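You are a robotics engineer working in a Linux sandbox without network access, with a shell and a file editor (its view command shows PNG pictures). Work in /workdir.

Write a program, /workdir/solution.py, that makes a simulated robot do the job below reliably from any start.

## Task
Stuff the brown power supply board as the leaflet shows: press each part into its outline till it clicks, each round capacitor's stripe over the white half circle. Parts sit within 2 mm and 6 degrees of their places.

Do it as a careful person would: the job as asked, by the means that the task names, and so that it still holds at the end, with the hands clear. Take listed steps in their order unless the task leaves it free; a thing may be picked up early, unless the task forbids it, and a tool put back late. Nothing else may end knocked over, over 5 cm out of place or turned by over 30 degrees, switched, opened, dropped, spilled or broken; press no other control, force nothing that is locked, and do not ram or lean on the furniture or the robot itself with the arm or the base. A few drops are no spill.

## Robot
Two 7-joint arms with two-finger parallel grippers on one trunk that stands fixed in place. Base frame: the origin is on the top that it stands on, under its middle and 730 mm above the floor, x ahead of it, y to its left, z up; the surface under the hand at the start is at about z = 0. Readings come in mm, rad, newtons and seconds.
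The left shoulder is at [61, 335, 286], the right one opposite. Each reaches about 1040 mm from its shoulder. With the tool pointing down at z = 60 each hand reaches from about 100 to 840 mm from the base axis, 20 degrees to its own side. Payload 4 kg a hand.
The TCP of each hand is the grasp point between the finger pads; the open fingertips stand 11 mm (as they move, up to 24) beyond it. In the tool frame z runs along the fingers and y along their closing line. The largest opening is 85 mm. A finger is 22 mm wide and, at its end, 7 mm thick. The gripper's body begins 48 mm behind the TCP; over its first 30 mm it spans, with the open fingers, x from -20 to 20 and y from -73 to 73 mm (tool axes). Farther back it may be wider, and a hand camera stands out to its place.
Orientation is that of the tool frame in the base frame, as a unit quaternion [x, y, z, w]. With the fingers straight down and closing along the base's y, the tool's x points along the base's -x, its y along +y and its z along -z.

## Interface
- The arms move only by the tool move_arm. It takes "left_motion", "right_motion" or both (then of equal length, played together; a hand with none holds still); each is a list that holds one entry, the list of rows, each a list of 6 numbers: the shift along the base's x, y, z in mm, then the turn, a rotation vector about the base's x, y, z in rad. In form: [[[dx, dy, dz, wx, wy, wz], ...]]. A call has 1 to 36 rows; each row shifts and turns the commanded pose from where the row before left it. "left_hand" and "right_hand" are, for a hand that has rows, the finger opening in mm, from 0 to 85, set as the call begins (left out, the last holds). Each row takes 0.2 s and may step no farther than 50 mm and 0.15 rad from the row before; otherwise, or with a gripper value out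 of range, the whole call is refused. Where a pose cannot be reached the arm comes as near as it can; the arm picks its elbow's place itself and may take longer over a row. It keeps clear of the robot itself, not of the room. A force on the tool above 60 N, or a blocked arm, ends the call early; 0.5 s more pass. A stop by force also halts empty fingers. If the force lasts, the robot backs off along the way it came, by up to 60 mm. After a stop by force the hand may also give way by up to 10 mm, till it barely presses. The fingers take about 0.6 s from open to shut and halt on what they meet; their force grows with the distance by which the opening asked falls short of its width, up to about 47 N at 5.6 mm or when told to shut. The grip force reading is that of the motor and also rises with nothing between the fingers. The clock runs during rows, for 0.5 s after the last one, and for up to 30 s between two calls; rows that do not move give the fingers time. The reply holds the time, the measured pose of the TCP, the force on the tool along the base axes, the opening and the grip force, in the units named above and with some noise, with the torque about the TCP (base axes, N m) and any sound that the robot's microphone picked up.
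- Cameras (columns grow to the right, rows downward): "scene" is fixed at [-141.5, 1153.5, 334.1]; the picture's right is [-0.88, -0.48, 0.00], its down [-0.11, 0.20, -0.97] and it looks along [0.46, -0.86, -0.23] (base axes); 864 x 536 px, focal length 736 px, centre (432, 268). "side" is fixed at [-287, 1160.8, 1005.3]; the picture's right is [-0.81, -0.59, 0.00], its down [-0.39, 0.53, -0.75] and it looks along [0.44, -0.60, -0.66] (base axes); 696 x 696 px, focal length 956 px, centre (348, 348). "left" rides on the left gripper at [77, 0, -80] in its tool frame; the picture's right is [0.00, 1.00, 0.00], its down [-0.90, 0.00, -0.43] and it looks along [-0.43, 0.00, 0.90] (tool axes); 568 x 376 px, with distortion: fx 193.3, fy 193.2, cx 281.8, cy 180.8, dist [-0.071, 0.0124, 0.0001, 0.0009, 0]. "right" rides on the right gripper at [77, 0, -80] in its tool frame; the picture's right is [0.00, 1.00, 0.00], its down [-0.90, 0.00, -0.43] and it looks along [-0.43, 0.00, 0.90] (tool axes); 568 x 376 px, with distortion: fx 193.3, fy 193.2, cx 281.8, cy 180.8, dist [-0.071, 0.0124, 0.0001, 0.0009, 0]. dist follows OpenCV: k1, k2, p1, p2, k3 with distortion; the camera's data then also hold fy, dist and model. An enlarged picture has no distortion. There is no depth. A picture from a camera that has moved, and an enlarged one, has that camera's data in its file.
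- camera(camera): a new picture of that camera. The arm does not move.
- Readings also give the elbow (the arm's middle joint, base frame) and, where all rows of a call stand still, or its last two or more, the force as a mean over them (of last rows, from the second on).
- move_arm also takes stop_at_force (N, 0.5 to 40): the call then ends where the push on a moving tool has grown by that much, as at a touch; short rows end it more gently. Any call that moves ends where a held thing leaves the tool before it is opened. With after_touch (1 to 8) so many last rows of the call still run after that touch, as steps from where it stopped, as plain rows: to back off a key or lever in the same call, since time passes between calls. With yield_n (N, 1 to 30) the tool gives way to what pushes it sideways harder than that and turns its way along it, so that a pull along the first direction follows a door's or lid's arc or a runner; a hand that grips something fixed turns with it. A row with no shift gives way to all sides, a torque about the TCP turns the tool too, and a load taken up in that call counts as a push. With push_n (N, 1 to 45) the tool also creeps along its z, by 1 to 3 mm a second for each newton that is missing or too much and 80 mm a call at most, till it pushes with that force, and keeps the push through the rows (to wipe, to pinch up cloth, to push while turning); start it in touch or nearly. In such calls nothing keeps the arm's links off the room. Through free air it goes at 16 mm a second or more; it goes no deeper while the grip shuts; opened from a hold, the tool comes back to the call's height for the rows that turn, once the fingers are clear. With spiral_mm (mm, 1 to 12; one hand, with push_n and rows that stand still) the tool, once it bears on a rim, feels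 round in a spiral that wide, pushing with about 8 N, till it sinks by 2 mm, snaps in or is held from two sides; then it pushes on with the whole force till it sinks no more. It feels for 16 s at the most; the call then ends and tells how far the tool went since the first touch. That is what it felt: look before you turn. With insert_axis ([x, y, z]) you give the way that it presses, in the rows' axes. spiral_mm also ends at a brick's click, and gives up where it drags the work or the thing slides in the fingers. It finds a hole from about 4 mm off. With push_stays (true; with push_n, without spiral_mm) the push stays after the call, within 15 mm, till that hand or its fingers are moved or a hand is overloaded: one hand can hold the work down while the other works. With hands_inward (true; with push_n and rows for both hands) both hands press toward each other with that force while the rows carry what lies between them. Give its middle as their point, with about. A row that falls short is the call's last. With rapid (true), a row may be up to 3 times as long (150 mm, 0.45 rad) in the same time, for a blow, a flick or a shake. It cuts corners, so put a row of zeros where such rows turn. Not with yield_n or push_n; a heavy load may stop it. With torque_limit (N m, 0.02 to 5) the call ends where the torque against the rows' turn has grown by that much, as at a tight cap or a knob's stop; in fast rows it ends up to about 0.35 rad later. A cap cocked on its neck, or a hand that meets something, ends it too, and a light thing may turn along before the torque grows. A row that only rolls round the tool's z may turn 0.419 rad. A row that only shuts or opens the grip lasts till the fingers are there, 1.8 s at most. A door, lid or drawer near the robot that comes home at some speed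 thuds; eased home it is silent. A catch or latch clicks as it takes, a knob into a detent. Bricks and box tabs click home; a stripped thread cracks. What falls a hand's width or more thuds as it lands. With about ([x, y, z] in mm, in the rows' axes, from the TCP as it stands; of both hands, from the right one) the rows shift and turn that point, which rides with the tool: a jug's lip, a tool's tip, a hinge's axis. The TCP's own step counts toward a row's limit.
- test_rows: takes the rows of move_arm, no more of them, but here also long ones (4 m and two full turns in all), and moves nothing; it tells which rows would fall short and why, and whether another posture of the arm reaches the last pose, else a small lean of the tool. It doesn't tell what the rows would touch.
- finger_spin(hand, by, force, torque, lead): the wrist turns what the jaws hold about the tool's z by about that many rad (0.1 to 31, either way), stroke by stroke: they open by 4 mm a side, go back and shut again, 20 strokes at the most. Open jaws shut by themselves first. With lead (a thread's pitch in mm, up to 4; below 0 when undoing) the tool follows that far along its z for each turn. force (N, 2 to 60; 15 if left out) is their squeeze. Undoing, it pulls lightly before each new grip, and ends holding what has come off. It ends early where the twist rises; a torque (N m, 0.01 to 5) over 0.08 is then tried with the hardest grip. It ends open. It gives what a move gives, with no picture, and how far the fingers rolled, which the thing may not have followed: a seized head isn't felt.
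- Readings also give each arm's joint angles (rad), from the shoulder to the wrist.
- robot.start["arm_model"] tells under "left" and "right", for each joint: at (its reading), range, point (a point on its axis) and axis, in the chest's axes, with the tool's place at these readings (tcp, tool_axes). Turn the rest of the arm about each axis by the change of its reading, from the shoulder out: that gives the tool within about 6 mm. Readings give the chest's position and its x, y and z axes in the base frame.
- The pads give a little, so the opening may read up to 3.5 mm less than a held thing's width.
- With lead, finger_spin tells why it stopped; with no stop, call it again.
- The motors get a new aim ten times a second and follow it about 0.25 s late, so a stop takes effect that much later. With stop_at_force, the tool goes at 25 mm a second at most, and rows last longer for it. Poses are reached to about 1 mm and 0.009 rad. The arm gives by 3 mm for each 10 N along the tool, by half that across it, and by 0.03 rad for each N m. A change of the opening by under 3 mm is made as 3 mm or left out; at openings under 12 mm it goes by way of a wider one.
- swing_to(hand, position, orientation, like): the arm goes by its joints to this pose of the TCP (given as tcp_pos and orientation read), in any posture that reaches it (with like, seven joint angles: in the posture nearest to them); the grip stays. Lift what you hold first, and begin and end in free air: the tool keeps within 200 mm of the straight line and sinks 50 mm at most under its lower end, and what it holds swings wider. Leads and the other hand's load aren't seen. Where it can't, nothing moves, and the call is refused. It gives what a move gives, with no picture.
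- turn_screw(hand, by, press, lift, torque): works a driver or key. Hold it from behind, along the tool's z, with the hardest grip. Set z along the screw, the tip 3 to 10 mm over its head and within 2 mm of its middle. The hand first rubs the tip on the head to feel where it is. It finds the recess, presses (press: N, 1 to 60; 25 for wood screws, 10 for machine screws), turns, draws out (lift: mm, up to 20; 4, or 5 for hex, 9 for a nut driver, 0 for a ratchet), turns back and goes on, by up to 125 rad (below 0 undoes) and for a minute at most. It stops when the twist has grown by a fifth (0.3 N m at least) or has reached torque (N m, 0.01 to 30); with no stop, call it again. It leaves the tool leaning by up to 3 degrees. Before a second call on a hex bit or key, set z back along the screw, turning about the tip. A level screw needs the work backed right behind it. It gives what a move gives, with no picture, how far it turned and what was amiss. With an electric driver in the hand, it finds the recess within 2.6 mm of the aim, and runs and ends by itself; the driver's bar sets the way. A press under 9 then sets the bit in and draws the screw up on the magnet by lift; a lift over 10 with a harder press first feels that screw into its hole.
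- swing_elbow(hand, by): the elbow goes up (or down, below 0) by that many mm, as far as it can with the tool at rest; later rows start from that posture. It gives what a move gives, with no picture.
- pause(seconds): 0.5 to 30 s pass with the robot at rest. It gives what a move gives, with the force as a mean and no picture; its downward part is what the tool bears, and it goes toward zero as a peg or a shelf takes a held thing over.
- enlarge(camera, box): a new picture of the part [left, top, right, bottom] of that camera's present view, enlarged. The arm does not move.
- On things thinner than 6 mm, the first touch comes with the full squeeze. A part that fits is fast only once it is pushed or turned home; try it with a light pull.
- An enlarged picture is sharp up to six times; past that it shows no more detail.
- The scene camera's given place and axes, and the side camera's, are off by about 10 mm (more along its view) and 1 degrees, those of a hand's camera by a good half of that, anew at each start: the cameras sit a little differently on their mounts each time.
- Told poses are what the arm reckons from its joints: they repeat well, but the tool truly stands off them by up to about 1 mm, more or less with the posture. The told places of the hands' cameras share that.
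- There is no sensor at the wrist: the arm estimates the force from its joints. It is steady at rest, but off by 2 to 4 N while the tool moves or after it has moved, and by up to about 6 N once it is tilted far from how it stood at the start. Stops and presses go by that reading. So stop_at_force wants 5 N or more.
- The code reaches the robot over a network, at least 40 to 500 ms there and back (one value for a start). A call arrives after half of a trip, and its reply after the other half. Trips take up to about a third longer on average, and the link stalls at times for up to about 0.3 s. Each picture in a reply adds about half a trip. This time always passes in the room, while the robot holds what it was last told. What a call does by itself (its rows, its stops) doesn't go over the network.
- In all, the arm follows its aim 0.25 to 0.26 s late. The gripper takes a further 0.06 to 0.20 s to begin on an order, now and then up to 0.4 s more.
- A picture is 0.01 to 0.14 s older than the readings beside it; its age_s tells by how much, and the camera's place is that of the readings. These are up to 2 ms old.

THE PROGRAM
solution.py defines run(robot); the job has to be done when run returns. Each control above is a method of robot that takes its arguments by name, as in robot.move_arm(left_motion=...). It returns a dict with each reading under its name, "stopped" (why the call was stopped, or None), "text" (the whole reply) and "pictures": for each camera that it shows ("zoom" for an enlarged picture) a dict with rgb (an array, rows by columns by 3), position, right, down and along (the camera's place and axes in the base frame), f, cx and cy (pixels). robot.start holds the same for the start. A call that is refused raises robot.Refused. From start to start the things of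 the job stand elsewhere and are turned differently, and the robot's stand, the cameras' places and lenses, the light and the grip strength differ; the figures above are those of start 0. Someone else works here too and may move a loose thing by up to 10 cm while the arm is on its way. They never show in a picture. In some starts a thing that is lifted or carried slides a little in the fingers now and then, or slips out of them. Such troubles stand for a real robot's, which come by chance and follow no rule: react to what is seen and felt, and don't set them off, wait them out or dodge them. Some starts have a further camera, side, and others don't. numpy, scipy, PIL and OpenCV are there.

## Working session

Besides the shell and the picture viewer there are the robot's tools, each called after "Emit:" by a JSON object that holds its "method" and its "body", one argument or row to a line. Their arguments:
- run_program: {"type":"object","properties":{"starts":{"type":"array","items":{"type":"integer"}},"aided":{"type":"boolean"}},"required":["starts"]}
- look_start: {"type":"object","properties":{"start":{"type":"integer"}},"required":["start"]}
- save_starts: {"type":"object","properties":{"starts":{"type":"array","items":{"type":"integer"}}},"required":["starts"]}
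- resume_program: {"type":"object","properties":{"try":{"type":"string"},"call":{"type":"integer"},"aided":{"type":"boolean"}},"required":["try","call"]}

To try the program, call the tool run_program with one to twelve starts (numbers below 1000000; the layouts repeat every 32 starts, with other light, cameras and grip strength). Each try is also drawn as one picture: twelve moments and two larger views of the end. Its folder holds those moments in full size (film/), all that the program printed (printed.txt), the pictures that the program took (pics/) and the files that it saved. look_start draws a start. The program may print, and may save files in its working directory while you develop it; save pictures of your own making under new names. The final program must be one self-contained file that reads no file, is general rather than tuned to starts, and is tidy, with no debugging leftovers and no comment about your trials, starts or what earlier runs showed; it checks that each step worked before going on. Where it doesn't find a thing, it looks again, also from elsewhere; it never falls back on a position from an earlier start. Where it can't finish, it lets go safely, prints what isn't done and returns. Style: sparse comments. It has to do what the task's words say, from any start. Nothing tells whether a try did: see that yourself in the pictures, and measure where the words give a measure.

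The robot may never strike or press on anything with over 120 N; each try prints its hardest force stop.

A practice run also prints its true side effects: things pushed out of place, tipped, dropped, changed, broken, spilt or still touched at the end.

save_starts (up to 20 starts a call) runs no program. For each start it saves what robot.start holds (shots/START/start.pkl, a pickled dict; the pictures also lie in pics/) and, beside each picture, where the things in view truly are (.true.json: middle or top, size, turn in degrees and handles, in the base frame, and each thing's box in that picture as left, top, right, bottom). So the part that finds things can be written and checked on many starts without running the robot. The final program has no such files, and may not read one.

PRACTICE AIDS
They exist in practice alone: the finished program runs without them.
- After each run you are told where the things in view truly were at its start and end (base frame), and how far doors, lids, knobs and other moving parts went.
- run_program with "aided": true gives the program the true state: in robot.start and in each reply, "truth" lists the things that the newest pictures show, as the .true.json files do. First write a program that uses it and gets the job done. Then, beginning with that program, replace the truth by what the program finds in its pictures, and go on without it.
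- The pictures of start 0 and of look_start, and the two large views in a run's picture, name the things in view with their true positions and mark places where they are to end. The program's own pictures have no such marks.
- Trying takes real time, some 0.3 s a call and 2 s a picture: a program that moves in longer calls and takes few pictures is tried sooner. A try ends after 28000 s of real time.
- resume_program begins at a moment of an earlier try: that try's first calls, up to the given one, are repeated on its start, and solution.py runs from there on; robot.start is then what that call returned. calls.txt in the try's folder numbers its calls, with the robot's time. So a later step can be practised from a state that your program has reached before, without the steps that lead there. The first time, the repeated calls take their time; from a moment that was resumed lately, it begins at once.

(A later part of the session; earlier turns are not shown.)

```bash
cd /workdir && cat src/a_geometry.py src/b_view.py src/c_parts.py
```

```text
"""Stuffs the brown power supply board. Lengths are in mm, poses are 4 x 4 matrices."""
import itertools

import cv2
import numpy as np
from scipy.optimize import least_squares
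from scipy.sparse.csgraph import dijkstra
from scipy.spatial import ConvexHull
from scipy.spatial.transform import Rotation as Rot

X, Y, Z = np.eye(3)
HANDS = ('left', 'right')
OTHER = {'left': 'right', 'right': 'left'}
RANDOM = np.random.default_rng(1)
norm = np.linalg.norm


class Trouble(Exception):
    """A step did not work."""


def rot(v):
    return Rot.from_rotvec(v).as_matrix()


def rotvec(R):
    return Rot.from_matrix(R).as_rotvec()


def frame(R=None, p=(0, 0, 0)):
    R, p = np.eye(3) if R is None else np.asarray(R), np.asarray(p)
    T = np.zeros(np.broadcast_shapes(R.shape[:-2], p.shape[:-1]) + (4, 4))
    T[..., :3, :3], T[..., :3, 3], T[..., 3, 3] = R, p, 1
    return T


def shift(x=0, y=0, z=0):
    return frame(None, [x, y, z])


def turn(axis, degrees):
    return frame(rot(np.multiply.outer(np.radians(degrees), axis)))


def inv(T):
    R = np.swapaxes(T[..., :3, :3], -1, -2)
    return frame(R, -(R @ T[..., :3, 3:])[..., 0])


def apply(T, P):
    at = T[:3, 3] if T.ndim == 2 else T[..., None, :3, 3]
    return np.asarray(P) @ np.swapaxes(T[..., :3, :3], -1, -2) + at


def unit(v):
    v = np.asarray(v, float)
    return v / np.maximum(norm(v, axis=-1, keepdims=True), 1e-12)


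def aimed(z, y, p=(0, 0, 0)):
    z = unit(z)
    x = unit(np.cross(y, z))
    return frame(np.stack([x, np.cross(z, x), z], -1), p)


def nudged(T, v, about=(0, 0, 0)):
    """T shifted by v[:3] and turned by the rotation vector v[3:] about one of its own points."""
    v = np.asarray(v)
    R = rot(v[..., 3:]) @ T[..., :3, :3]
    return frame(R, T[..., :3, 3] + v[..., :3] + (T[..., :3, :3] - R) @ np.asarray(about, float))


def apart(A, B):
    """Distance and angle in degrees between two poses."""
    return norm(A[:3, 3] - B[:3, 3]), np.degrees(norm(rotvec(A[:3, :3] @ B[:3, :3].T)))


def between(A, B, share):
    step = np.r_[B[:3, 3] - A[:3, 3], rotvec(B[:3, :3] @ A[:3, :3].T)]
    return nudged(A, np.multiply.outer(share, step))


def grid(*axes):
    return np.stack(np.meshgrid(*axes, indexing='ij'), -1).reshape(-1, len(axes))


class Solid:
    """A box given by its ranges in a frame, its edges along z rounded by a radius."""

    def __init__(self, x, y, z, pose=np.eye(4), radius=0):
        ranges = np.array([(-r, r) if np.isscalar(r) else sorted(r) for r in (x, y, z)], float)
        self.half, self.radius = np.ptp(ranges, axis=1) / 2, radius
        self.pose = pose @ shift(*ranges.mean(1))
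        self.back = inv(self.pose)

    def moved(self, T, grow=0):
        return Solid(*(self.half + grow), T @ self.pose, self.radius and self.radius + grow)

    def distance(self, P):
        q = np.abs(apply(self.back, P)) - self.half
        d = outside(q[..., 0] + self.radius, q[..., 1] + self.radius) - self.radius
        return outside(d, q[..., 2])

    def points(self, step):
        P = grid(*[np.linspace(-h, h, int(np.ceil(2 * h / step)) + 1) for h in self.half])
        P = P[(np.abs(P) > self.half - 1e-6).any(1)]
        over = np.maximum(np.abs(P[:, :2]) - self.half[:2] + self.radius, 0)
        P[:, :2] -= np.sign(P[:, :2]) * unit(over) * np.maximum(norm(over, axis=1, keepdims=True) - self.radius, 0)
        return apply(self.pose, P)

    def entry(self, eye, rays):
        """Where rays of about unit length enter the box; infinite if they miss it or the eye is right at it."""
        start, near, far = apply(self.back, eye), -np.inf, np.inf
        for i, half in enumerate(self.half):
            rate = rays @ self.back[i, :3] + 1e-9
            middle, span = -start[..., i] / rate, half / np.abs(rate)
            near, far = np.maximum(near, middle - span), np.minimum(far, middle + span)
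        return np.where((near < far) & (near > 25), near, np.inf)


def outside(a, b):
    return np.hypot(np.maximum(a, 0), np.maximum(b, 0)) + np.minimum(np.maximum(a, b), 0)


def clearance(solids, P, most=60):
    flat = P.reshape(-1, 3)
    low, high, gap = flat.min(0, initial=1e4), flat.max(0, initial=-1e4), np.full(len(flat), float(most))
    for solid in solids:
        if solid.distance((low + high) / 2) < norm(high - low) / 2 + most:
            gap = np.minimum(gap, solid.distance(flat))
    return gap.reshape(P.shape[:-1])


class Chain:
    """The kinematics of one arm."""

    def __init__(self, model, chest):
        self.at = np.array(model['at'])
        self.low, self.high = np.array(model['range']).T
        self.point = np.array(model['point']) + chest
        self.axis = unit(model['axis'])
        axes = Rot.from_matrix(np.array(model['tool_axes']).T).as_matrix()
        self.tcp = frame(axes, np.array(model['tcp']) + chest)
        self.skew = [np.cross(np.eye(3), a) for a in self.axis]
        self.straight, P, A = (a[0] for a in self.forward(np.zeros(7)))
        self.sign, self.shoulder = np.sign(A.sum(1)), np.r_[P[0, :2], P[1, 2]]
        self.links = np.diff([P[1, 2], P[3, 2], P[5, 2], self.straight[2, 3]])

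    def forward(self, Q):
        Q = np.atleast_2d(Q) - self.at
        R, t = np.tile(np.eye(3), (len(Q), 1, 1)), np.zeros((len(Q), 3))
        sin, cos = np.sin(Q)[..., None, None], np.cos(Q)[..., None, None]
        points, axes = [], []
        for j, K in enumerate(self.skew):
            points.append(R @ self.point[j] + t)
            axes.append(R @ self.axis[j])
            R = R @ (np.eye(3) + sin[:, j] * K + (1 - cos[:, j]) * (K @ K))
            t = points[-1] - R @ self.point[j]
        return frame(R, t) @ self.tcp, np.stack(points, 1), np.stack(axes, 1)

    def solve(self, goals, seeds, margin=0.08, rounds=30):
        goals = np.reshape(goals, (-1, 4, 4))
        low, high = self.low + margin, self.high - margin
        Q = np.clip(np.broadcast_to(seeds, (len(goals), 7)), low, high)
        for _ in range(rounds):
            T, P, A = self.forward(Q)
            angle = rotvec(goals[:, :3, :3] @ T[:, :3, :3].transpose(0, 2, 1))
            error = np.hstack([(goals[:, :3, 3] - T[:, :3, 3]) / 300, angle])
            if np.abs(error).max() < 1e-4:
                break
            J = np.concatenate([np.cross(A, T[:, None, :3, 3] - P) / 300, A], 2)
            for _ in range(2):
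                step = (J @ np.linalg.solve(J.transpose(0, 2, 1) @ J + 2e-3 * np.eye(6), error[..., None]))[..., 0]
                J = J * ~(((Q <= low) & (step < 0)) | ((Q >= high) & (step > 0)))[..., None]
            Q = np.clip(Q + step / np.maximum(1, 2 * np.abs(step).max(1, keepdims=True)), low, high)
        return Q, np.abs(error).max(1) < 2e-3

    def guesses(self, goals, swivels):
        """Rough postures for each goal, for each swivel of the elbow and both ways of bending the wrist."""
        upper, fore, hand = self.links
        reach = goals[:, :3, 3] - hand * goals[:, :3, 2] - self.shoulder
        bend = np.arccos(np.clip(((reach ** 2).sum(1) - upper ** 2 - fore ** 2) / (2 * upper * fore), -1, 1))
        lean = np.arctan2(np.hypot(*reach.T[:2]), reach[:, 2]) - np.arctan2(fore * np.sin(bend), upper + fore * np.cos(bend))
        heading = np.arctan2(reach[:, 1], reach[:, 0])
        found = []
        for swivel in swivels:
            R = rot(unit(reach) * swivel) @ rot(np.outer(heading, Z)) @ rot(np.outer(lean, Y))
            one, two = euler(R)
            first = np.where(np.abs(one[:, 2:]) < np.pi / 2, one, two)
            R = (R @ rot(np.outer(bend, Y))).transpose(0, 2, 1) @ goals[:, :3, :3] @ self.straight[:3, :3].T
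            found += [np.c_[first, bend, last] * self.sign for last in euler(R)]
        return np.stack(found, 1)


def euler(R):
    """Both sets of z, y, z angles of rotations."""
    a = np.stack([np.arctan2(R[:, 1, 2], R[:, 0, 2]), np.arccos(np.clip(R[:, 2, 2], -1, 1)),
                  np.arctan2(R[:, 2, 1], -R[:, 2, 0])], 1)
    return a, (a * [1, -1, 1] + [2 * np.pi, np.pi, 2 * np.pi]) % (2 * np.pi) - np.pi


# Pictures

class View:
    """A picture with the lens and the pose of its camera."""
    white = np.ones(3)

    def __init__(self, rgb, f, centre, pose, distortion=None):
        self.rgb, self.f, self.centre, self.pose = rgb, f, np.array(centre), pose
        self.k = (0, 0) if distortion is None else distortion[:2]

    def pixels(self, P):
        P = apply(inv(self.pose), P)
        xy = P[..., :2] / np.maximum(P[..., 2:], 1e-3)
        if self.k[0]:
            r2 = np.minimum((xy ** 2).sum(-1, keepdims=True), 6)
            xy = xy * (1 + self.k[0] * r2 + self.k[1] * r2 ** 2)
        return xy * self.f + self.centre

    def flat(self, plane, xs, ys):
        """The picture as it lies on a plane, rows along the plane's x, and which of it was seen."""
        uv = self.pixels(apply(plane, grid(xs, ys, [0]))).reshape(len(xs), len(ys), 2).astype('f4')
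        seen = ((uv > 1) & (uv < np.array(self.rgb.shape[1::-1]) - 2)).all(2)
        return cv2.remap(self.rgb, uv, None, cv2.INTER_CUBIC), seen


# The parts. Each stands on the origin of its own frame as it does on the board, pins down, stripe toward -y.

PIN = 4.0
# Per colour: hue in degrees and its tolerance, range of saturation, range of brightness.
COLOURS = {
    'red': (4, 7, 0.5, 2.5, 20, 255), 'yellow': (52, 6, 0.55, 3, 40, 255), 'blue': (220, 14, 0.35, 2.5, 25, 255),
    'green': (142, 14, 0.25, 2, 20, 255), 'teal': (181, 12, 0.28, 2, 25, 255), 'copper': (27, 8, 0.6, 2.5, 0, 120),
    'brown': (22, 9, 0.25, 0.8, 10, 100), 'cream': (51, 12, 0.14, 0.33, 55, 255), 'white': (0, 999, 0, 0.13, 85, 255),
    'dark': (0, 999, 0, 0.16, 0, 75), 'metal': (0, 999, 0, 0.12, 45, 255), 'pink': (350, 14, 0.17, 0.5, 60, 255),
    'any': (0, 999, 0, 9, 0, 255)}
NAMES = list(COLOURS)
CUBE = frame(Rot.create_group('O').as_matrix().round())


def spans(*ranges):
    return [(-r, r) if np.isscalar(r) else r for r in ranges]


def thinned(points, weights, count):
    return points[np.searchsorted(np.cumsum(weights), (np.arange(count) + 0.5) * weights.sum() / count)]


def box(x, y, z, radius=0):
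    corners = grid(*[(low + radius, high - radius) for low, high in spans(x, y, z)])
    if not radius:
        return corners
    ball = unit(grid(*[(0, 1, 2)] * 3)[1:])
    ball = np.unique(ball.round(6), axis=0)
    return np.vstack([c + radius * ball * s for c, s in zip(corners, grid(*[(-1, 1)] * 3))])


def lathe(profile, angles=np.arange(0, 360, 15), at=(0, 0)):
    a = np.radians(angles)
    return np.vstack([np.c_[at[0] + r * np.sin(a), at[1] - r * np.cos(a), np.full(len(a), z)] for r, z in profile])


def bevelled(x, y, z, bevel):
    return np.vstack([box(x, y, (z[0], z[1] - bevel)), box(x - bevel, y, z)])


class Piece:
    """A convex piece of one colour, with points on its faces and along its edges."""

    def __init__(self, colour, corners, weight=1.0):
        self.colour, self.weight, self.corners = NAMES.index(colour), weight, corners
        hull = ConvexHull(corners)
        self.planes = np.unique(hull.equations.round(4) + 0.0, axis=0)
        normals, triangles = hull.equations[:, :3], corners[hull.simplices]
        area = norm(np.cross(*(triangles[:, 1:] - triangles[:, :1]).transpose(1, 0, 2)), axis=1) / 2
        count = int(np.clip(area.sum() / 3, 12, 500))
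        picks = np.searchsorted(np.cumsum(area), (np.arange(count) + 0.5) * area.sum() / count)
        P = (triangles[picks] * RANDOM.dirichlet([1, 1, 1], count)[..., None]).sum(1)
        self.faces = np.c_[P, normals[picks], np.tile([area.sum() / count, self.colour], (count, 1))]
        i, k = np.nonzero(hull.neighbors > np.arange(len(area))[:, None])
        j = hull.neighbors[i, k]
        i, j, k = (v[(normals[i] * normals[j]).sum(1) < 0.9999] for v in (i, j, k))
        a, b = triangles[i, (k + 1) % 3], triangles[i, (k + 2) % 3]
        length = norm(b - a, axis=1)
        counts = np.where(length > 0.3, np.ceil(length / max(1.3 / weight, length.max() / 40)), 0).astype(int)
        e = np.repeat(np.arange(len(a)), counts)
        share = np.concatenate([(np.arange(n) + 0.5) / n for n in counts])
        self.edges = np.c_[a[e] + share[:, None] * (b - a)[e], unit(b - a)[e], normals[i][e], normals[j][e],
                           weight * length[e] / counts[e], np.full(len(e), self.colour)]

    def depth(self, P):
        return -(P @ self.planes[:, :3].T + self.planes[:, 3]).max(-1)

    def span(self, P, way, skin=0):
        """Where lines through some points enter and leave the piece."""
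        room, rate = -(P @ self.planes[:, :3].T + self.planes[:, 3] + skin), self.planes[:, :3] @ way + 1e-7
        return (room[:, rate < 0] / rate[rate < 0]).max(1), (room[:, rate > 0] / rate[rate > 0]).min(1)

    def hides(self, P, toward):
        enter, leave = self.span(P, toward, 0.12)
        return leave > np.maximum(enter, 0.05)


class Shape:
    """A rigid thing made of convex pieces."""

    def __init__(self, pieces):
        self.pieces, self.aspects, self.sketches = [Piece(*p) for p in pieces], {}, {}
        faces, edges = (np.vstack([getattr(p, key) for p in self.pieces]) for key in ('faces', 'edges'))
        buried = [np.max([p.depth(P[:, :3]) for p in self.pieces], 0) > 0.1 for P in (faces, edges)]
        self.faces, edges = faces[~buried[0]], edges[~buried[1]]
        angle = np.radians(np.arange(15, 360, 30))[:, None, None]
        ring = edges[:, :3] + 0.25 * (np.cos(angle) * edges[:, 6:9] + np.sin(angle) * np.cross(edges[:, 3:6], edges[:, 6:9]))
        filled = np.any([(p.depth(ring) > 0) & (edges[:, 13] == p.colour) for p in self.pieces], 0).sum(0)
        sharp = (edges[:, 6:9] * edges[:, 9:12]).sum(1) < 0.75
        self.edges = edges[~(sharp & (filled == 6)) & (filled < 11)]
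        corners = np.vstack([p.corners for p in self.pieces])
        self.hull = corners[ConvexHull(corners).vertices]
        self.middle = (corners.min(0) * [1, 1, 0] + corners.max(0)) / 2
        self.reach = norm(self.hull - self.middle, axis=1).max()

    def aspect(self, toward, fineness):
        """What shows from a direction: face points (place, area, colour) and edge points (place, way, outward, length, colour)."""
        key = tuple(np.round(unit(toward) * fineness))
        if key not in self.aspects:
            if len(self.aspects) > 150:
                self.aspects.clear()
            d, faces, edges = unit(key), self.faces, self.edges
            faces = faces[faces[:, 3:6] @ d > 0.15]
            one, two = edges[:, 6:9] @ d, edges[:, 9:12] @ d
            rim, sharp = one * two <= 0, (edges[:, 6:9] * edges[:, 9:12]).sum(1) < 0.75
            length = edges[:, 12] * norm(np.cross(edges[:, 3:6], d), axis=1) * np.where(rim, 1, 0.5)
            edges = np.c_[edges[:, :6], edges[:, 6:9] + edges[:, 9:12], length, edges[:, 13]]
            edges = edges[(rim | sharp) & (np.maximum(one, two) > 0) & (np.abs(edges[:, 3:6] @ d) < 0.9)]
            faces = np.c_[faces[:, :3], faces[:, 6] * (faces[:, 3:6] @ d), faces[:, 7]]
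            P = np.vstack([faces[:, :3], edges[:, :3]])
            shown = ~np.any([p.hides(P, d) for p in self.pieces], 0)
            self.aspects[key] = faces[shown[:len(faces)]].astype('f4'), edges[shown[len(faces):]].astype('f4')
        return self.aspects[key]

    def sketch(self, towards):
        """A few evenly spread points of the aspects from many directions."""
        keys, index = np.unique(np.round(unit(towards) * 3), axis=0, return_inverse=True)
        for key in set(map(tuple, keys)) - set(self.sketches):
            faces, edges = self.aspect(key, 3)
            self.sketches[key] = thinned(faces, faces[:, 3], 30), thinned(edges, edges[:, 9], 50)
        return (np.array([self.sketches[tuple(key)][i] for key in keys])[index] for i in (0, 1))


def header(colour, x):
    return [(colour, box(x, 5, (0, 2.2))), (colour, box(x - 0.5, 4.5, (2.2, 2.8)), 0.01), (colour, box(x, 5, (2.8, 12))),
            ('any', box(x - 0.9, 4.1, (12, 12.15)), 0.5)]


def can(colour, stripe, r, height, wide=34):
    lip, disc = r + 0.15, 0.72 * r
    band = [(lip, 0.7), (lip, height - 0.7), (lip - 0.7, height + 0.1), (disc, height + 0.1)]
    return [(colour, lathe([(r - 0.7, 0), (r, 0.7), (r, height - 0.7), (r - 0.7, height)])),
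            (stripe, lathe(band, np.linspace(-wide, wide, 5))), ('metal', lathe([(disc, height), (disc, height + 0.25)]), 0.6)]


def transformer(tape, base, core, band, coil, flange, label, bevel, radius):
    top = core[2][1]
    return [('dark', box(*base)), ('dark', bevelled(core[0] - 0.15, core[1], (core[2][0], top - 0.15), bevel)),
            (tape, bevelled(core[0], band, core[2], bevel)), (tape, box(*coil, radius)), ('dark', box(*flange)),
            ('white', box(label, band, (top, top + 0.15)))]


def choke():
    def drum(r, x0, x1):
        return lathe([(r, x0), (r, x1)])[:, [2, 1, 0]] + 12 * Z
    return [('dark', box(11, 9, (0, 2.5))), ('dark', box(12.5, 3, (19.5, 23.5))),
            ('dark', box((9.4, 12.5), 3, (2.5, 19.5))), ('dark', box((-12.5, -9.4), 3, (2.5, 19.5))),
            ('copper', drum(8.6, -8.3, 8.3)), ('dark', drum(9, -0.6, 0.6)),
            ('dark', drum(9, 8.3, 9.4)), ('dark', drum(9, -9.4, -8.3))]


def heat_sink():
    fins = [('metal', box((a, a + 1.4), (2, 9), (0, 32)), 0.5) for a in np.linspace(-20, 18.6, 8)]
    return [('metal', box(20, (-1.5, 2), (0, 32))), ('dark', box(5, (-6, -1.5), (3, 15)))] + fins


class Kind(Shape):
    """A kind of part, with the score of a usual right fit, the block that it fills and the ways that it can rest."""

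    def __init__(self, name, usual, pins, pieces):
        weight = 1.6 + len(pieces) / 4
        legs = [('any', lathe([(0.5, 0), (0.5, 0.8 - PIN), (0.2, -PIN)], np.arange(0, 360, 30), p), weight) for p in pins]
        super().__init__(pieces + legs)
        self.name, self.usual, self.pins, self.round = name, usual, np.array(pins, float), 'round' in name
        body = np.vstack([p[1] for p in pieces])
        self.low, self.high = body.min(0), body.max(0)
        self.size = self.high - self.low
        self.block = Solid(*zip(self.low, self.high), radius=self.size[0] / 2 * self.round)
        self.solids = [self.block, Solid(*zip(self.pins.min(0) - 0.5, self.pins.max(0) + 0.5), (-PIN, 0))]
        self.keyed = self.round or sorted(map(tuple, self.pins)) != sorted(map(tuple, -self.pins))
        if self.round:
            rolls = [90, -90, 0, 180, 45, -45, 135, -135]
        else:
            rolls = [0, 180, 90, -90] if self.keyed else [0, 90]
        rests = np.array([turn(X, 90) @ turn(Z, r) for r in rolls] + [turn(X, 180)] + [np.eye(4)] * (len(pins) > 2))
        self.rests = np.array([self.rested(T, (0, 0, 0)) for T in rests])
        # Poses that look much the same.
        twins = [T for T in CUBE if np.abs(np.abs(T[:3, :3]) @ self.size / self.size - 1).max() < 0.25]
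        if self.round:
            twins = [T @ turn(Z, a) for T in (np.eye(4), turn(X, 180)) for a in range(0, 360, 30)]
        self.twins = shift(*self.middle) @ np.array(twins) @ shift(*-self.middle)

    def differ(self, A, B):
        """Whether two poses differ in more than what the part's symmetry allows."""
        a, b = (apply(T, np.c_[self.pins, np.zeros(len(self.pins))]) for T in (A, B))
        return norm(a - b if self.keyed else np.minimum(abs(a - b), abs(a - b[::-1])), axis=1).max() > 2.5

    def rested(self, T, place):
        """A pose turned like T with the middle over a place and the lowest point on it."""
        return shift(*(place - np.r_[apply(T, self.middle)[:2], apply(T, self.hull)[:, 2].min()])) @ T


def make_kinds():
    return {
        'relay': Kind('blue relay', 0.58, [(-7, 0), (6, 6), (6, -6)], [('blue', box(9.5, 8, (0, 16)))]),
        'long': Kind('long cream header', 0.72, [(12, 0), (-12, 0)], header('cream', 15)),
        'short': Kind('short white header', 0.6, [(4, 0), (-4, 0)], header('white', 7)),
        'red': Kind('red dipped capacitor', 0.66, [(8.75, 0), (-8.75, 0)], [('red', box(11.4, 5.7, (0.2, 19.5), 3.8))]),
        'yellow': Kind('yellow block capacitor', 0.65, [(11.25, 0), (-11.25, 0)], [('yellow', box(13, 6, (0, 20)))]),
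        'green': Kind('green round capacitor', 0.51, [(0, 3.75), (0, -3.75)], can('green', 'cream', 8, 26)),
        'black': Kind('black round capacitor', 0.58, [(0, 2.5), (0, -2.5)], can('dark', 'white', 6.25, 20)),
        'choke': Kind('copper line choke', 0.55, grid((6.5, -6.5), (5, -5)), choke()),
        'large': Kind('large yellow transformer', 0.38, [(7, 13), (-7, 13), (12, -13), (-12, -13)],
                      transformer('yellow', (15, 16, (0, 2.5)), (17.7, 5.5, (4.2, 30)), 4, (11.5, 14, (5, 22.3)),
                                  (12, 14.5, (22.3, 22.9)), (-11, 4), 1, 1.5)),
        'teal': Kind('small teal transformer', 0.46, [(0, 7.5), (7, -7.5), (-7, -7.5)],
                     transformer('teal', (9, 10, (0, 3)), (10.5, 3.75, (4.2, 20)), 2.6, (7, 8.5, (4.5, 14)),
                                 (7.3, 9, (14, 14.6)), (-7.5, 2.5), 0.7, 2.5)),
        'brown': Kind('big brown round capacitor', 0.46, [(0, 5), (0, -5)], can('brown', 'white', 12.5, 40)),
        'sink': Kind('finned heat sink', 0.7, [(17, 0), (-17, 0), (0, -4)], heat_sink())}


KINDS = make_kinds()
# The leaflet's steps in their order: kind and place on the board.
SLOTS = [('relay', -104, 6), ('long', 97, -60), ('short', -108, 58),
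         ('red', -102, -52), ('red', -18, -52), ('yellow', -72, 58), ('yellow', -66, 6),
         ('green', 68, 18), ('green', 103, 18), ('green', 103, -18), ('black', 68, -18), ('black', 55, -56),
         ('choke', -31, 56), ('choke', -26, 6), ('large', 23, 3), ('teal', 20, -52),
         ('brown', -60, -50), ('sink', 23, 58), ('sink', 86, 58)]
HOLES = np.array([(x + a, y + b, 0) for key, x, y in SLOTS for a, b in KINDS[key].pins])
NEEDED = {key: sum(slot[0] == key for slot in SLOTS) for key in KINDS}
for _k, _v in KINDS.items(): _v.label = _k
```

```bash
cd /workdir && cat src/c_zfit.py src/d_rig.py
```

```text
# Fitting shapes to pictures

def hues(rgb, white):
    r, g, b = np.log(rgb / white + 8, dtype='f4').transpose(2, 0, 1)
    u, v = r - (g + b) / 2, 0.866 * (g - b)
    return np.degrees(np.arctan2(v, u)), np.hypot(u, v), rgb.mean(2, dtype='f4')


def likeness(colour, hue, saturation, brightness):
    mean, spread, low, high, dim, bright = COLOURS[colour]
    miss = (np.maximum(np.abs((hue - mean + 180) % 360 - 180) - spread, 0) / 10) ** 2
    miss += (np.maximum(np.maximum(low - saturation, saturation - high), 0) / (0.04 + 0.2 * low)) ** 2
    miss += (np.maximum(np.maximum(dim - brightness, brightness - bright), 0) / 22) ** 2
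    return np.exp(-miss)


def sample(image, uv, nearest=False):
    flat = uv.reshape(-1, uv.shape[-2], 2).astype('f4')
    out = cv2.remap(image, flat, None, cv2.INTER_NEAREST if nearest else cv2.INTER_LINEAR)
    return out.reshape(uv.shape[:-1] + image.shape[2:])


class Chip(View):
    """A cut-out of a picture, aimed at a point, at a given number of pixels per mm there."""

    def __init__(self, view, target, reach, scale, solids=(), slack=0.5):
        eye = view.pose[:3, 3]
        far = norm(target - eye)
        self.scale = min(scale, 1.3 * view.f / far)
        half = int(reach * self.scale)
        super().__init__(None, self.scale * far, (half, half), aimed(target - eye, view.pose[:3, 1], eye))
        self.told, self.slack = self.pose, slack
        steps = np.arange(-half, half + 1) / self.f
        rays = grid(steps, steps, [1])[:, [1, 0, 2]].reshape(len(steps), -1, 3) @ self.pose[:3, :3].T
        uv = view.pixels(eye + rays).astype('f4')
        blur = 0.4 * view.f / self.f
        rgb = view.rgb.astype('f4')
        self.rgb = cv2.remap(cv2.GaussianBlur(rgb, (0, 0), blur) if blur > 0.45 else rgb, uv, None, cv2.INTER_LINEAR,
                             borderMode=cv2.BORDER_REPLICATE)
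        few = np.linspace(0, 2 * half, 90).round().astype(int)
        depth, sight, rays = np.full((90, 90), 1e4), np.linspace(eye, target, 12), rays[few][:, few]
        for solid in view.solids + list(solids):
            if solid.distance(sight).min() < 1.5 * reach:
                depth = np.minimum(depth, solid.entry(eye, rays))
        self.depth = cv2.erode(cv2.resize(depth.astype('f4'), uv.shape[:2], interpolation=cv2.INTER_NEAREST_EXACT), np.ones((5, 5)))
        self.depth[((uv < 3) | (uv > np.array(view.rgb.shape[1::-1]) - 4)).any(2)] = 0
        self.hues = hues(cv2.GaussianBlur(self.rgb, (0, 0), 0.8), view.white)
        self.colours, self.known = np.zeros((len(NAMES),) + self.depth.shape, 'f4'), set()
        log = cv2.GaussianBlur(np.log(self.rgb + 20), (0, 0), 0.7)
        gx, gy = (cv2.Sobel(log, -1, a, b, scale=1 / 8) for a, b in ((1, 0), (0, 1)))
        xx, yy, xy = ((a * b).mean(2) for a, b in ((gx, gx), (gy, gy), (gx, gy)))
        self.faint = max(0.018 ** 2, 6 * np.median((xx + yy)[self.depth > 0]) if self.depth.any() else 0)
        self.tensor = np.dstack([xx + yy, xx - yy, 2 * xy])

    def colour(self, index, uv):
        for i in set(np.unique(index)) - self.known:
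            self.colours[i] = likeness(NAMES[i], *self.hues)
            self.known.add(i)
        uv = np.clip(uv + 0.5, 0, len(self.depth) - 1).astype(int)
        return self.colours[index, uv[..., 1], uv[..., 0]]

    def shows(self, P, uv):
        return sample(self.depth, uv, nearest=True) > (P - self.pose[:3, 3]) @ self.pose[:3, 2] - 2

    def aspect(self, shape, T, fineness):
        return shape.aspect((self.pose[:3, 3] - apply(T, shape.middle)) @ T[:3, :3], fineness)

    def contours(self, shape, T, sigma):
        """Looks for edges across the shape's own: their points, pixel normals, weights, evidence and offsets in mm."""
        edges = self.aspect(shape, T, 9 if sigma < 0.6 else 4)[1]
        edges = edges[::1 + len(edges) // (500 if sigma < 0.6 else 160)]
        P = apply(T, edges[:, :3])
        uv, ahead, out = self.pixels(np.array([P, P + edges[:, 3:6] @ T[:3, :3].T, P + edges[:, 6:9] @ T[:3, :3].T]))
        n = unit((ahead - uv)[:, ::-1] * [1, -1])
        n *= np.where(((out - uv) * n).sum(1, keepdims=True) < 0, -1, 1)
        sigma = max(sigma, 0.8 / self.scale)
        steps = np.arange(-int(2.5 * sigma * self.scale + 1.5), int(2.5 * sigma * self.scale + 1.5) + 1)
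        line = uv[:, None] + steps[:, None] * n[:, None]
        total, a, b = np.moveaxis(sample(self.tensor, line), 2, 0)
        across = np.sqrt(np.maximum(total + a * (n[:, :1] ** 2 - n[:, 1:] ** 2) + b * 2 * n[:, :1] * n[:, 1:], 0) / 2)
        strength = np.maximum(4 * across ** 2 - 3 * total, 0) / (total + self.faint)
        before, at, after = across[:, :-2], across[:, 1:-1], across[:, 2:]
        offset = (steps[1:-1] + vertex(before, at, after)) / self.scale
        inside = self.colour(edges[:, 10:].astype(int), line[:, 1:-1] - max(1.5, 0.5 * self.scale) * n[:, None])
        evidence = ((at >= before) & (at > after)) * strength[:, 1:-1] * (0.35 + 0.65 * inside)
        evidence *= np.exp(-offset ** 2 / (2 * sigma ** 2))
        offset = (evidence ** 2 * offset).sum(1) / ((evidence ** 2).sum(1) + 1e-9)
        return P, n, edges[:, 9] / edges[:, 9].sum(), self.shows(P, uv), evidence.max(1), offset


def vertex(before, at, after):
    return np.clip(0.5 * (after - before) / np.maximum(2 * at - before - after, 1e-9), -1, 1)


def sweep(shape, chips, poses, shifts, blur):
    """Scores each pose under each shift roughly. Gives each pose with its best shift, and the score."""
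    total = np.zeros((len(poses), len(shifts)))
    for chip in chips:
        chip.pose, size = chip.told, len(chip.depth)
        chip.colour(np.array([p.colour for p in shape.pieces]), np.zeros(2))
        lines = cv2.GaussianBlur(chip.tensor[..., 1:] / (chip.tensor[..., :1] + 2 * chip.faint), (0, 0), blur * chip.scale)
        lines = np.ascontiguousarray(np.moveaxis(lines, 2, 0)) * 2 * blur
        middle = apply(poses[0], shape.middle)
        moves = np.round(chip.pixels(middle + shifts) - chip.pixels(middle)).astype('i4')[:, None]
        for first in range(0, len(poses), 100):
            some = poses[first:first + 100]
            faces, edges = shape.sketch((chip.pose[:3, 3] - middle) @ some[:, :3, :3])
            P, n = apply(some, np.hstack([faces[..., :3], edges[..., :3]])), faces.shape[1]
            uv = chip.pixels(P)
            a, b = unit(chip.pixels(apply(some, edges[..., :3] + edges[..., 3:6])) - uv[:, n:]).astype('f4').transpose(2, 0, 1)
            at = (np.round(uv) @ [1, size]).astype('i4')[:, None] + moves[..., 0] + size * moves[..., 1]
            shown = chip.depth.take(at, mode='clip') > ((P - chip.pose[:3, 3]) @ chip.pose[:3, 2] - 5).astype('f4')[:, None]
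            colour = chip.colours.take(at[..., :n] + faces[:, None, :, 4].astype('i4') * size ** 2, mode='clip')
            cos, sin = (image.take(at[..., n:], mode='clip') * shown[..., n:] for image in lines)
            edge = cos @ (b * b - a * a)[..., None] - sin @ (2 * a * b)[..., None]
            total[first:first + 100] += ((colour - 0.5) * shown[..., :n]).mean(2) + edge[..., 0] / edges.shape[1]
    return frame(None, shifts[total.argmax(1)]) @ poses, total.max(1)


def distinct(shape, poses, scores, count, gap):
    """The best poses whose corners lie some way from those of any better one."""
    corners = apply(poses, shape.middle + shape.reach * np.eye(3))
    free, chosen = np.ones(len(poses), bool), []
    while free.any() and len(chosen) < count:
        chosen.append(np.argmax(np.where(free, scores, -np.inf)))
        free &= norm(corners - corners[chosen[-1]], axis=2).max(1) > gap
    return poses[chosen]


def refine(shape, chips, T, sigmas, play=np.full(6, 50.0), axes=np.eye(3)):
    """Draws a pose to the edges in the pictures, and each camera by its slack.
    Play is how far the pose is expected to be off along and about some axes, in mm and degrees."""
    anchor, scale, count = T, np.r_[1, 1, 1, np.radians([5, 5, 5])], len(chips)
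    spread = np.r_[play / np.r_[1, 1, 1, 5, 5, 5], np.repeat([c.slack for c in chips], 3)]
    for chip in chips:
        chip.pose = chip.told
    for sigma in sigmas:
        middle = apply(T, shape.middle)
        away = np.array([middle - apply(anchor, shape.middle), rotvec(T[:3, :3] @ anchor[:3, :3].T)]) @ axes
        away = np.r_[away.ravel() / scale, np.ravel([c.pose[:3, 3] - c.told[:3, 3] for c in chips])]
        stiffness = 0.005 * max(1, sigma / 0.3) ** 2 / spread ** 2
        H, g = np.diag(stiffness + 0.002 * sigma), -stiffness * away
        for i, chip in enumerate(chips):
            P, n, weight, shown, evidence, offset = chip.contours(shape, T, sigma)
            rays = unit(P - chip.pose[:3, 3])
            n = n @ chip.pose[:3, :2].T
            n -= rays * (n * rays).sum(1, keepdims=True)
            J = np.c_[np.c_[n @ axes, np.cross(P - middle, n) @ axes] * scale, np.kron(np.arange(count) == i, -n)]
            weight = weight * shown * evidence
            H, g = H + (J.T * weight) @ J, g + J.T @ (weight * offset)
        step = np.linalg.solve(H, g)
        T = nudged(T, ((step[:6] * scale).reshape(2, 3) @ axes.T).ravel(), shape.middle)
        for chip, by in zip(chips, step[6:].reshape(-1, 3)):
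            chip.pose = shift(*by) @ chip.pose
    return T


def judge(shape, chips, T, sigma=0.3):
    """How well edges and colours agree with a pose; about 1 for a right one in plain view."""
    rows = []
    for chip in chips:
        _, _, length, shown, evidence, _ = chip.contours(shape, T, sigma)
        faces = chip.aspect(shape, T, 9)[0]
        P = apply(T, faces[:, :3])
        uv = chip.pixels(P)
        area = faces[:, 3] / faces[:, 3].sum() * chip.shows(P, uv)
        rows.append([length * shown @ evidence, length @ shown, area @ chip.colour(faces[:, 4].astype(int), uv), area.sum()])
    edge, length, colour, area = np.mean(rows, 0)
    return (edge - 0.2 * length + 0.5 * (colour - 0.6 * area)) / shape.usual / max(length, 0.6) ** 0.7


# The robot

MOUNT = aimed([-0.4305, 0, 0.9026], [-0.9026, 0, -0.4305], [77, 0, -80])
HAND_BALLS = np.array([(0, 0, 6, 24), (0, 22, -28, 28), (0, -22, -28, 28), (0, 42, -70, 33), (0, -42, -70, 33),
                       (0, 0, -115, 44), (81, 0, -98, 28), (-45, 0, -100, 27), (58, 24, -154, 32),
                       (58, -24, -154, 32)], float)
ARM_RADII = np.r_[np.full(7, 56), np.full(6, 48), np.full(4, 45)]
FRAME_SOLIDS = [Solid(46, 46, (0, 80), radius=46), Solid((-135, 68), 30, (76, 103)),
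                Solid(17, 17, (0, 900), shift(-12, 0, 90) @ turn(Y, -14)),
                Solid(49, 49, (0, 230), shift(60, 330), 49), Solid(49, 49, (0, 230), shift(60, -330), 49)]
KEEP_OFF = FRAME_SOLIDS + [FRAME_SOLIDS[2].moved(np.eye(4), 26)]
SWIVELS = np.array([0, 0.35, -0.35, 0.75, -0.75])


def fingertip(opening):
    return np.sqrt(57.5 ** 2 - (37 - (85.4 - opening) / 2) ** 2) - 33


def finger_solids(opening):
    tip, h = fingertip(opening), opening / 2
    return [Solid(x, (side * (h + near), side * (h + far)), (tip - top, tip - end))
            for x, near, far, top, end in [(11, 0, 7, 38, 0), (8, 7, 13.5, 40, 6), (14, 0, 33, 55, 38)]
            for side in (1, -1)]


def hand_solids(opening):
    return finger_solids(opening) + [
        Solid(19, opening / 2 + 41 - 0.1 * opening, (-55, fingertip(opening) - 55)),
        Solid(20, 62 + 0.14 * opening, (-100, -55)), Solid(39, 39, (-260, -100), radius=39),
        Solid((62, 100), 17, (-116, -81)), Solid((36, 72), 10, (-126, -103)),
        Solid((-57, -33), 18, (-121, -81)), Solid((35, 81), 46, (-169, -139))]


class Rig:
    """Moves the arms clear of the room and of each other, and takes pictures."""

    def __init__(self, robot):
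        self.robot, self.state, self.heard = robot, robot.start, ''
        self.chain = {h: Chain(robot.start['arm_model'][h], robot.start['chest position']) for h in HANDS}
        self.mount = {h: MOUNT for h in HANDS}
        self.lens = {h: robot.start['pictures'][h] for h in HANDS}
        self.white = {h: np.ones(3) for h in HANDS}
        self.room, self.load = [], {h: None for h in HANDS}
        self.rest = {h: self.chain[h].sign * [side * 0.75, 0.1, 0, 2.0, 0, 1.04, 0] for h, side in zip(HANDS, (1, -0.3))}

    def pose(self, hand):
        return frame(Rot.from_quat(self.state[hand + '_orientation']).as_matrix(), self.state[hand + '_tcp_pos'])

    def joints(self, hand):
        return np.array(self.state[hand + '_joint angles'])

    def force(self, hand):
        return np.array(self.state[hand + '_contact_force'])

    def opening(self, hand):
        return self.state[hand + '_grip_width']

    def call(self, name, **arguments):
        self.state = getattr(self.robot, name)(**arguments)
        self.heard += ''.join(line for line in self.state['text'].lower().splitlines() if 'heard' in line)
        return self.state['stopped']

    def rows(self, hand, rows, opening=None, **options):
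        if opening is not None:
            options[hand + '_hand'] = float(np.clip(opening, 0, 85))
        return self.call('move_arm', **{hand + '_motion': [np.asarray(rows, float).tolist()]}, **options)

    def step(self, hand, by, pace=40, rest=1, **options):
        by = np.r_[by, np.zeros(6 - len(by))]
        count = int(min(36 - rest, max(1, np.ceil(norm(by[:3]) / pace), np.ceil(norm(by[3:]) / 0.12))))
        return self.rows(hand, [by / count] * count + [np.zeros(6)] * rest, **options)

    def line(self, hand, goal, pace=40, rest=1, **options):
        now = self.pose(hand)
        by = np.r_[goal[:3, 3] - now[:3, 3], rotvec(goal[:3, :3] @ now[:3, :3].T)]
        return self.step(hand, by, pace, rest, **options)

    def fingers(self, hand, opening, rest=4):
        return self.rows(hand, np.zeros((rest, 6)), opening)

    def balls(self, hand, Q):
        T, P, _ = self.chain[hand].forward(Q)
        links = [P[:, a, None] + np.linspace(0, 1, n, endpoint=last)[:, None] * (P[:, b] - P[:, a])[:, None]
                 for a, b, n, last in [(1, 3, 7, False), (3, 5, 6, False), (5, 6, 4, True)]]
        load = self.load[hand]
        balls = np.vstack([HAND_BALLS, HAND_BALLS[0] if load is None else np.r_[load.middle, load.kind.reach]])
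        return np.concatenate(links + [apply(T, balls[:, :3])], 1), np.r_[ARM_RADII, balls[:, 3]]

    def solids(self, hand):
        P = self.chain[hand].forward(self.joints(hand))[1][0]
        links = [Solid(r, r, (-r, norm(P[b] - P[a]) + r), aimed(P[b] - P[a], X + 0.3 * Y, P[a])) for a, b, r in [(1, 3, 52), (3, 5, 46)]]
        return links + [s.moved(self.pose(hand)) for s in hand_solids(self.opening(hand))]

    def gaps(self, hand, Q, other=None, at_work=False):
        """How far each posture keeps from the room, the robot and the other arm, by default in its rest."""
        P, r = self.balls(hand, Q)
        count = len(ARM_RADII) if at_work else None
        gap = np.minimum((clearance(self.room + KEEP_OFF, P[:, 2:count], 120) - r[2:count]).min(1),
                         (clearance(FRAME_SOLIDS, P[:, 13:], 120) - r[13:]).min(1))
        gap = np.minimum(gap, (norm(P[:, :5, None] - P[:, None, 13:], axis=3) - r[:5, None] - r[13:]).min((1, 2)))
        beside, radii = self.balls(OTHER[hand], self.rest[OTHER[hand]] if other is None else other)
        return np.minimum(gap, (norm(P[:, :, None] - beside[0], axis=3) - r[:, None] - radii).min((1, 2)) - 10)

    def postures(self, hand, goals, margin=12, other=None, travel=1.0):
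        """The best posture for each goal, and its cost, which is infinite where there is none."""
        chain, goals = self.chain[hand], np.reshape(goals, (-1, 4, 4))
        Q = chain.guesses(goals, SWIVELS)
        cost = 2.5 * np.abs(SWIVELS).repeat(2) + np.tile([0, 2.5], len(SWIVELS))
        cost = cost + travel * np.abs(Q - self.joints(hand)).max(2)
        edge = np.minimum(Q - chain.low, chain.high - Q)
        cost = cost + 6 * np.maximum(0.35 - edge, 0).sum(2) + 4 * np.maximum(0.3 - np.abs(Q[..., 5]), 0)
        i, j = np.nonzero(edge.min(2) > 0.03)
        fine = np.zeros(cost.shape, bool)
        if len(i):
            Q[i, j], ok = chain.solve(goals[i], Q[i, j], rounds=7)
            fine[i, j] = ok & (self.gaps(hand, Q[i, j], other) > margin)
        cost[~fine] = np.inf
        return Q[np.arange(len(Q)), cost.argmin(1)], cost.min(1)

    def follow(self, hand, q, goal):
        """The postures on a straight line of the tool from a posture to a goal, or None if it can't follow it."""
        chain = self.chain[hand]
        begin = chain.forward(q)[0][0]
        far, angle = apart(begin, goal)
        path = [q]
        for T in between(begin, goal, np.linspace(0, 1, int(max(far / 30, angle / 10)) + 2)[1:]):
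            q, ok = chain.solve(T, path[-1], margin=0.04, rounds=8)
            if not ok[0]:
                return None
            path.append(q[0])

    def route(self, hand, goal, margin=22):
        chain, start, other = self.chain[hand], self.joints(hand), self.joints(OTHER[hand])
        ends = np.array([start, goal])
        slack = np.minimum(self.gaps(hand, ends, other) - 4, margin)

        def free(a, b):
            Q = np.linspace(a, b, int(np.abs(a - b).max() / 0.05) + 3)
            away = np.abs(Q[:, None] - ends).max(2)
            return (self.gaps(hand, Q, other) > np.minimum((slack + 40 * away).min(1), margin)).all()

        if free(start, goal):
            return [goal]
        seeds = np.repeat([start, goal, ends.mean(0)], 4, 0)
        raised = chain.forward(seeds)[0]
        raised[:, :3, 3] += np.tile([(0, 0, 50), (0, 0, 130), (-60, 0, 220), (60, 0, 220)], (3, 1))
        nodes = np.vstack([ends, chain.solve(raised, seeds)[0]])
        for spread in (0, 0.3, 0.6):
            more = nodes[RANDOM.integers(len(nodes), size=int(spread * 80))]
            more = np.clip(more + RANDOM.normal(0, spread, more.shape), chain.low + 0.1, chain.high - 0.1)
            nodes = np.vstack([nodes, more])
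            nodes = nodes[(np.arange(len(nodes)) < 2) | (self.gaps(hand, nodes, other) > slack.min())]
            length, checked = norm(nodes[:, None] - nodes, axis=2) + 0.5, set()
            for _ in range(120):
                total, before = dijkstra(length, indices=0, return_predecessors=True)
                if np.isinf(total[1]):
                    break
                way = [1]
                while way[0]:
                    way.insert(0, before[way[0]])
                for edge in zip(way, way[1:]):
                    if edge not in checked and not free(*nodes[list(edge)]):
                        length[edge] = 0
                        break
                    checked.add(edge)
                else:
                    return list(nodes[way[1:]])
        return None

    def swing(self, hand, goal, depth=0):
        chain, start = self.chain[hand], self.joints(hand)
        path = chain.forward(np.linspace(start, goal, 15))[0]
        P = path[:, :3, 3]
        wide = P[[0, -1], 2].min() - P[:, 2].min() > 25 or norm(P - np.linspace(P[0], P[-1], 15), axis=1).max() > 130
        if not wide or depth > 2:
            try:
                return self.call('swing_to', hand=hand, position=P[-1].tolist(), like=goal.tolist(),
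                                 orientation=Rot.from_matrix(path[-1, :3, :3]).as_quat().tolist())
            except self.robot.Refused as refusal:
                debug('refused', hand, start, goal, refusal)
                if depth > 1:
                    return next(filter(None, (self.line(hand, T, rest=0) for T in path[2::4])), None)
        return self.swing(hand, (start + goal) / 2, depth + 1) or self.swing(hand, goal, depth + 1)

    def make_room(self, hand, Q):
        """Sends the other arm to its rest if it stands in the way of these postures."""
        other = OTHER[hand]
        if (self.gaps(hand, Q, self.joints(other)) < np.minimum(self.gaps(hand, Q), 45) - 1).any():
            self.travel(other, self.rest[other], shove=False)

    def travel(self, hand, q, shove=True):
        """Goes to a posture through free air."""
        goal = self.chain[hand].forward(q)[0][0]
        if np.abs(q - self.joints(hand)).max() < 0.02:
            return
        if shove:
            self.make_room(hand, np.linspace(self.joints(hand), q, 12)[2:])
        way = self.route(hand, q)
        if way is None:
            raise Trouble(f'the {hand} arm finds no free way')
        for posture in way:
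            stopped = self.swing(hand, posture)
            if stopped:
                raise Trouble(f'the {hand} arm was stopped: {stopped}')
        far, angle = apart(self.pose(hand), goal)
        if far > 8 or angle > 3:
            raise Trouble(f'the {hand} arm fell short')

    def reach(self, hand, goals, extra=0, other=None):
        """Goes to the cheapest of some poses, and tells which."""
        Q, cost = self.postures(hand, goals, other=other)
        cost = cost + extra
        best = np.argmin(cost)
        if np.isinf(cost[best]):
            raise Trouble(f'the {hand} arm does not reach there')
        self.travel(hand, Q[best], shove=other is None)
        return best

    def viewpoints(self, hand, target, sights, distance, rolls=range(0, 360, 30)):
        """Tool poses from which the hand's camera looks at a point along given lines of sight."""
        sights = unit(np.reshape(sights, (-1, 3)))
        cameras = aimed(sights, X + 0.3 * Y, target - distance * sights)
        return (cameras[:, None] @ turn(Z, np.array(rolls)) @ turn(X, -14) @ inv(self.mount[hand])).reshape(-1, 4, 4)

    def picture(self, hand, box=None):
        reply = self.robot.camera(camera=hand) if box is None else self.robot.enlarge(camera=hand, box=box)
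        data = reply['pictures'][hand if box is None else 'zoom']
        axes = Rot.from_matrix(np.stack([data['right'], data['down'], data['along']], 1)).as_matrix()
        tool = frame(axes @ MOUNT[:3, :3].T, self.pose(hand)[:3, 3])
        view = View(data['rgb'], data['f'], (data['cx'], data['cy']), tool @ self.mount[hand], data.get('dist'))
        view.hand, view.tool, view.white = hand, tool, self.white[hand]
        view.solids = self.solids(hand) + self.solids(OTHER[hand]) + FRAME_SOLIDS
        record(view, reply)
        return view

    def close_ups(self, hand, P, zoom=6):
        """Enlarged pictures that together cover some points."""
        lens = self.lens[hand]
        wide = View(lens['rgb'], lens['f'], (lens['cx'], lens['cy']), self.pose(hand) @ self.mount[hand], lens.get('dist'))
        size = np.array(wide.rgb.shape[1::-1])
        pixels, half = np.clip(wide.pixels(P), 0, size), size / zoom / 2
        spans = []
        for low, high, h, limit in zip(pixels.min(0), pixels.max(0), half, size):
            count = int(np.ceil((high - low - 0.15 * h) / (1.85 * h)))
            middles = np.linspace(low + h, high - h, count) if count > 1 else [(low + high) / 2]
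            spans.append(np.clip(middles, h, limit - h))
        return [self.picture(hand, [int(round(v)) for v in (*(m - half), *(m + half))]) for m in grid(*spans)]
```

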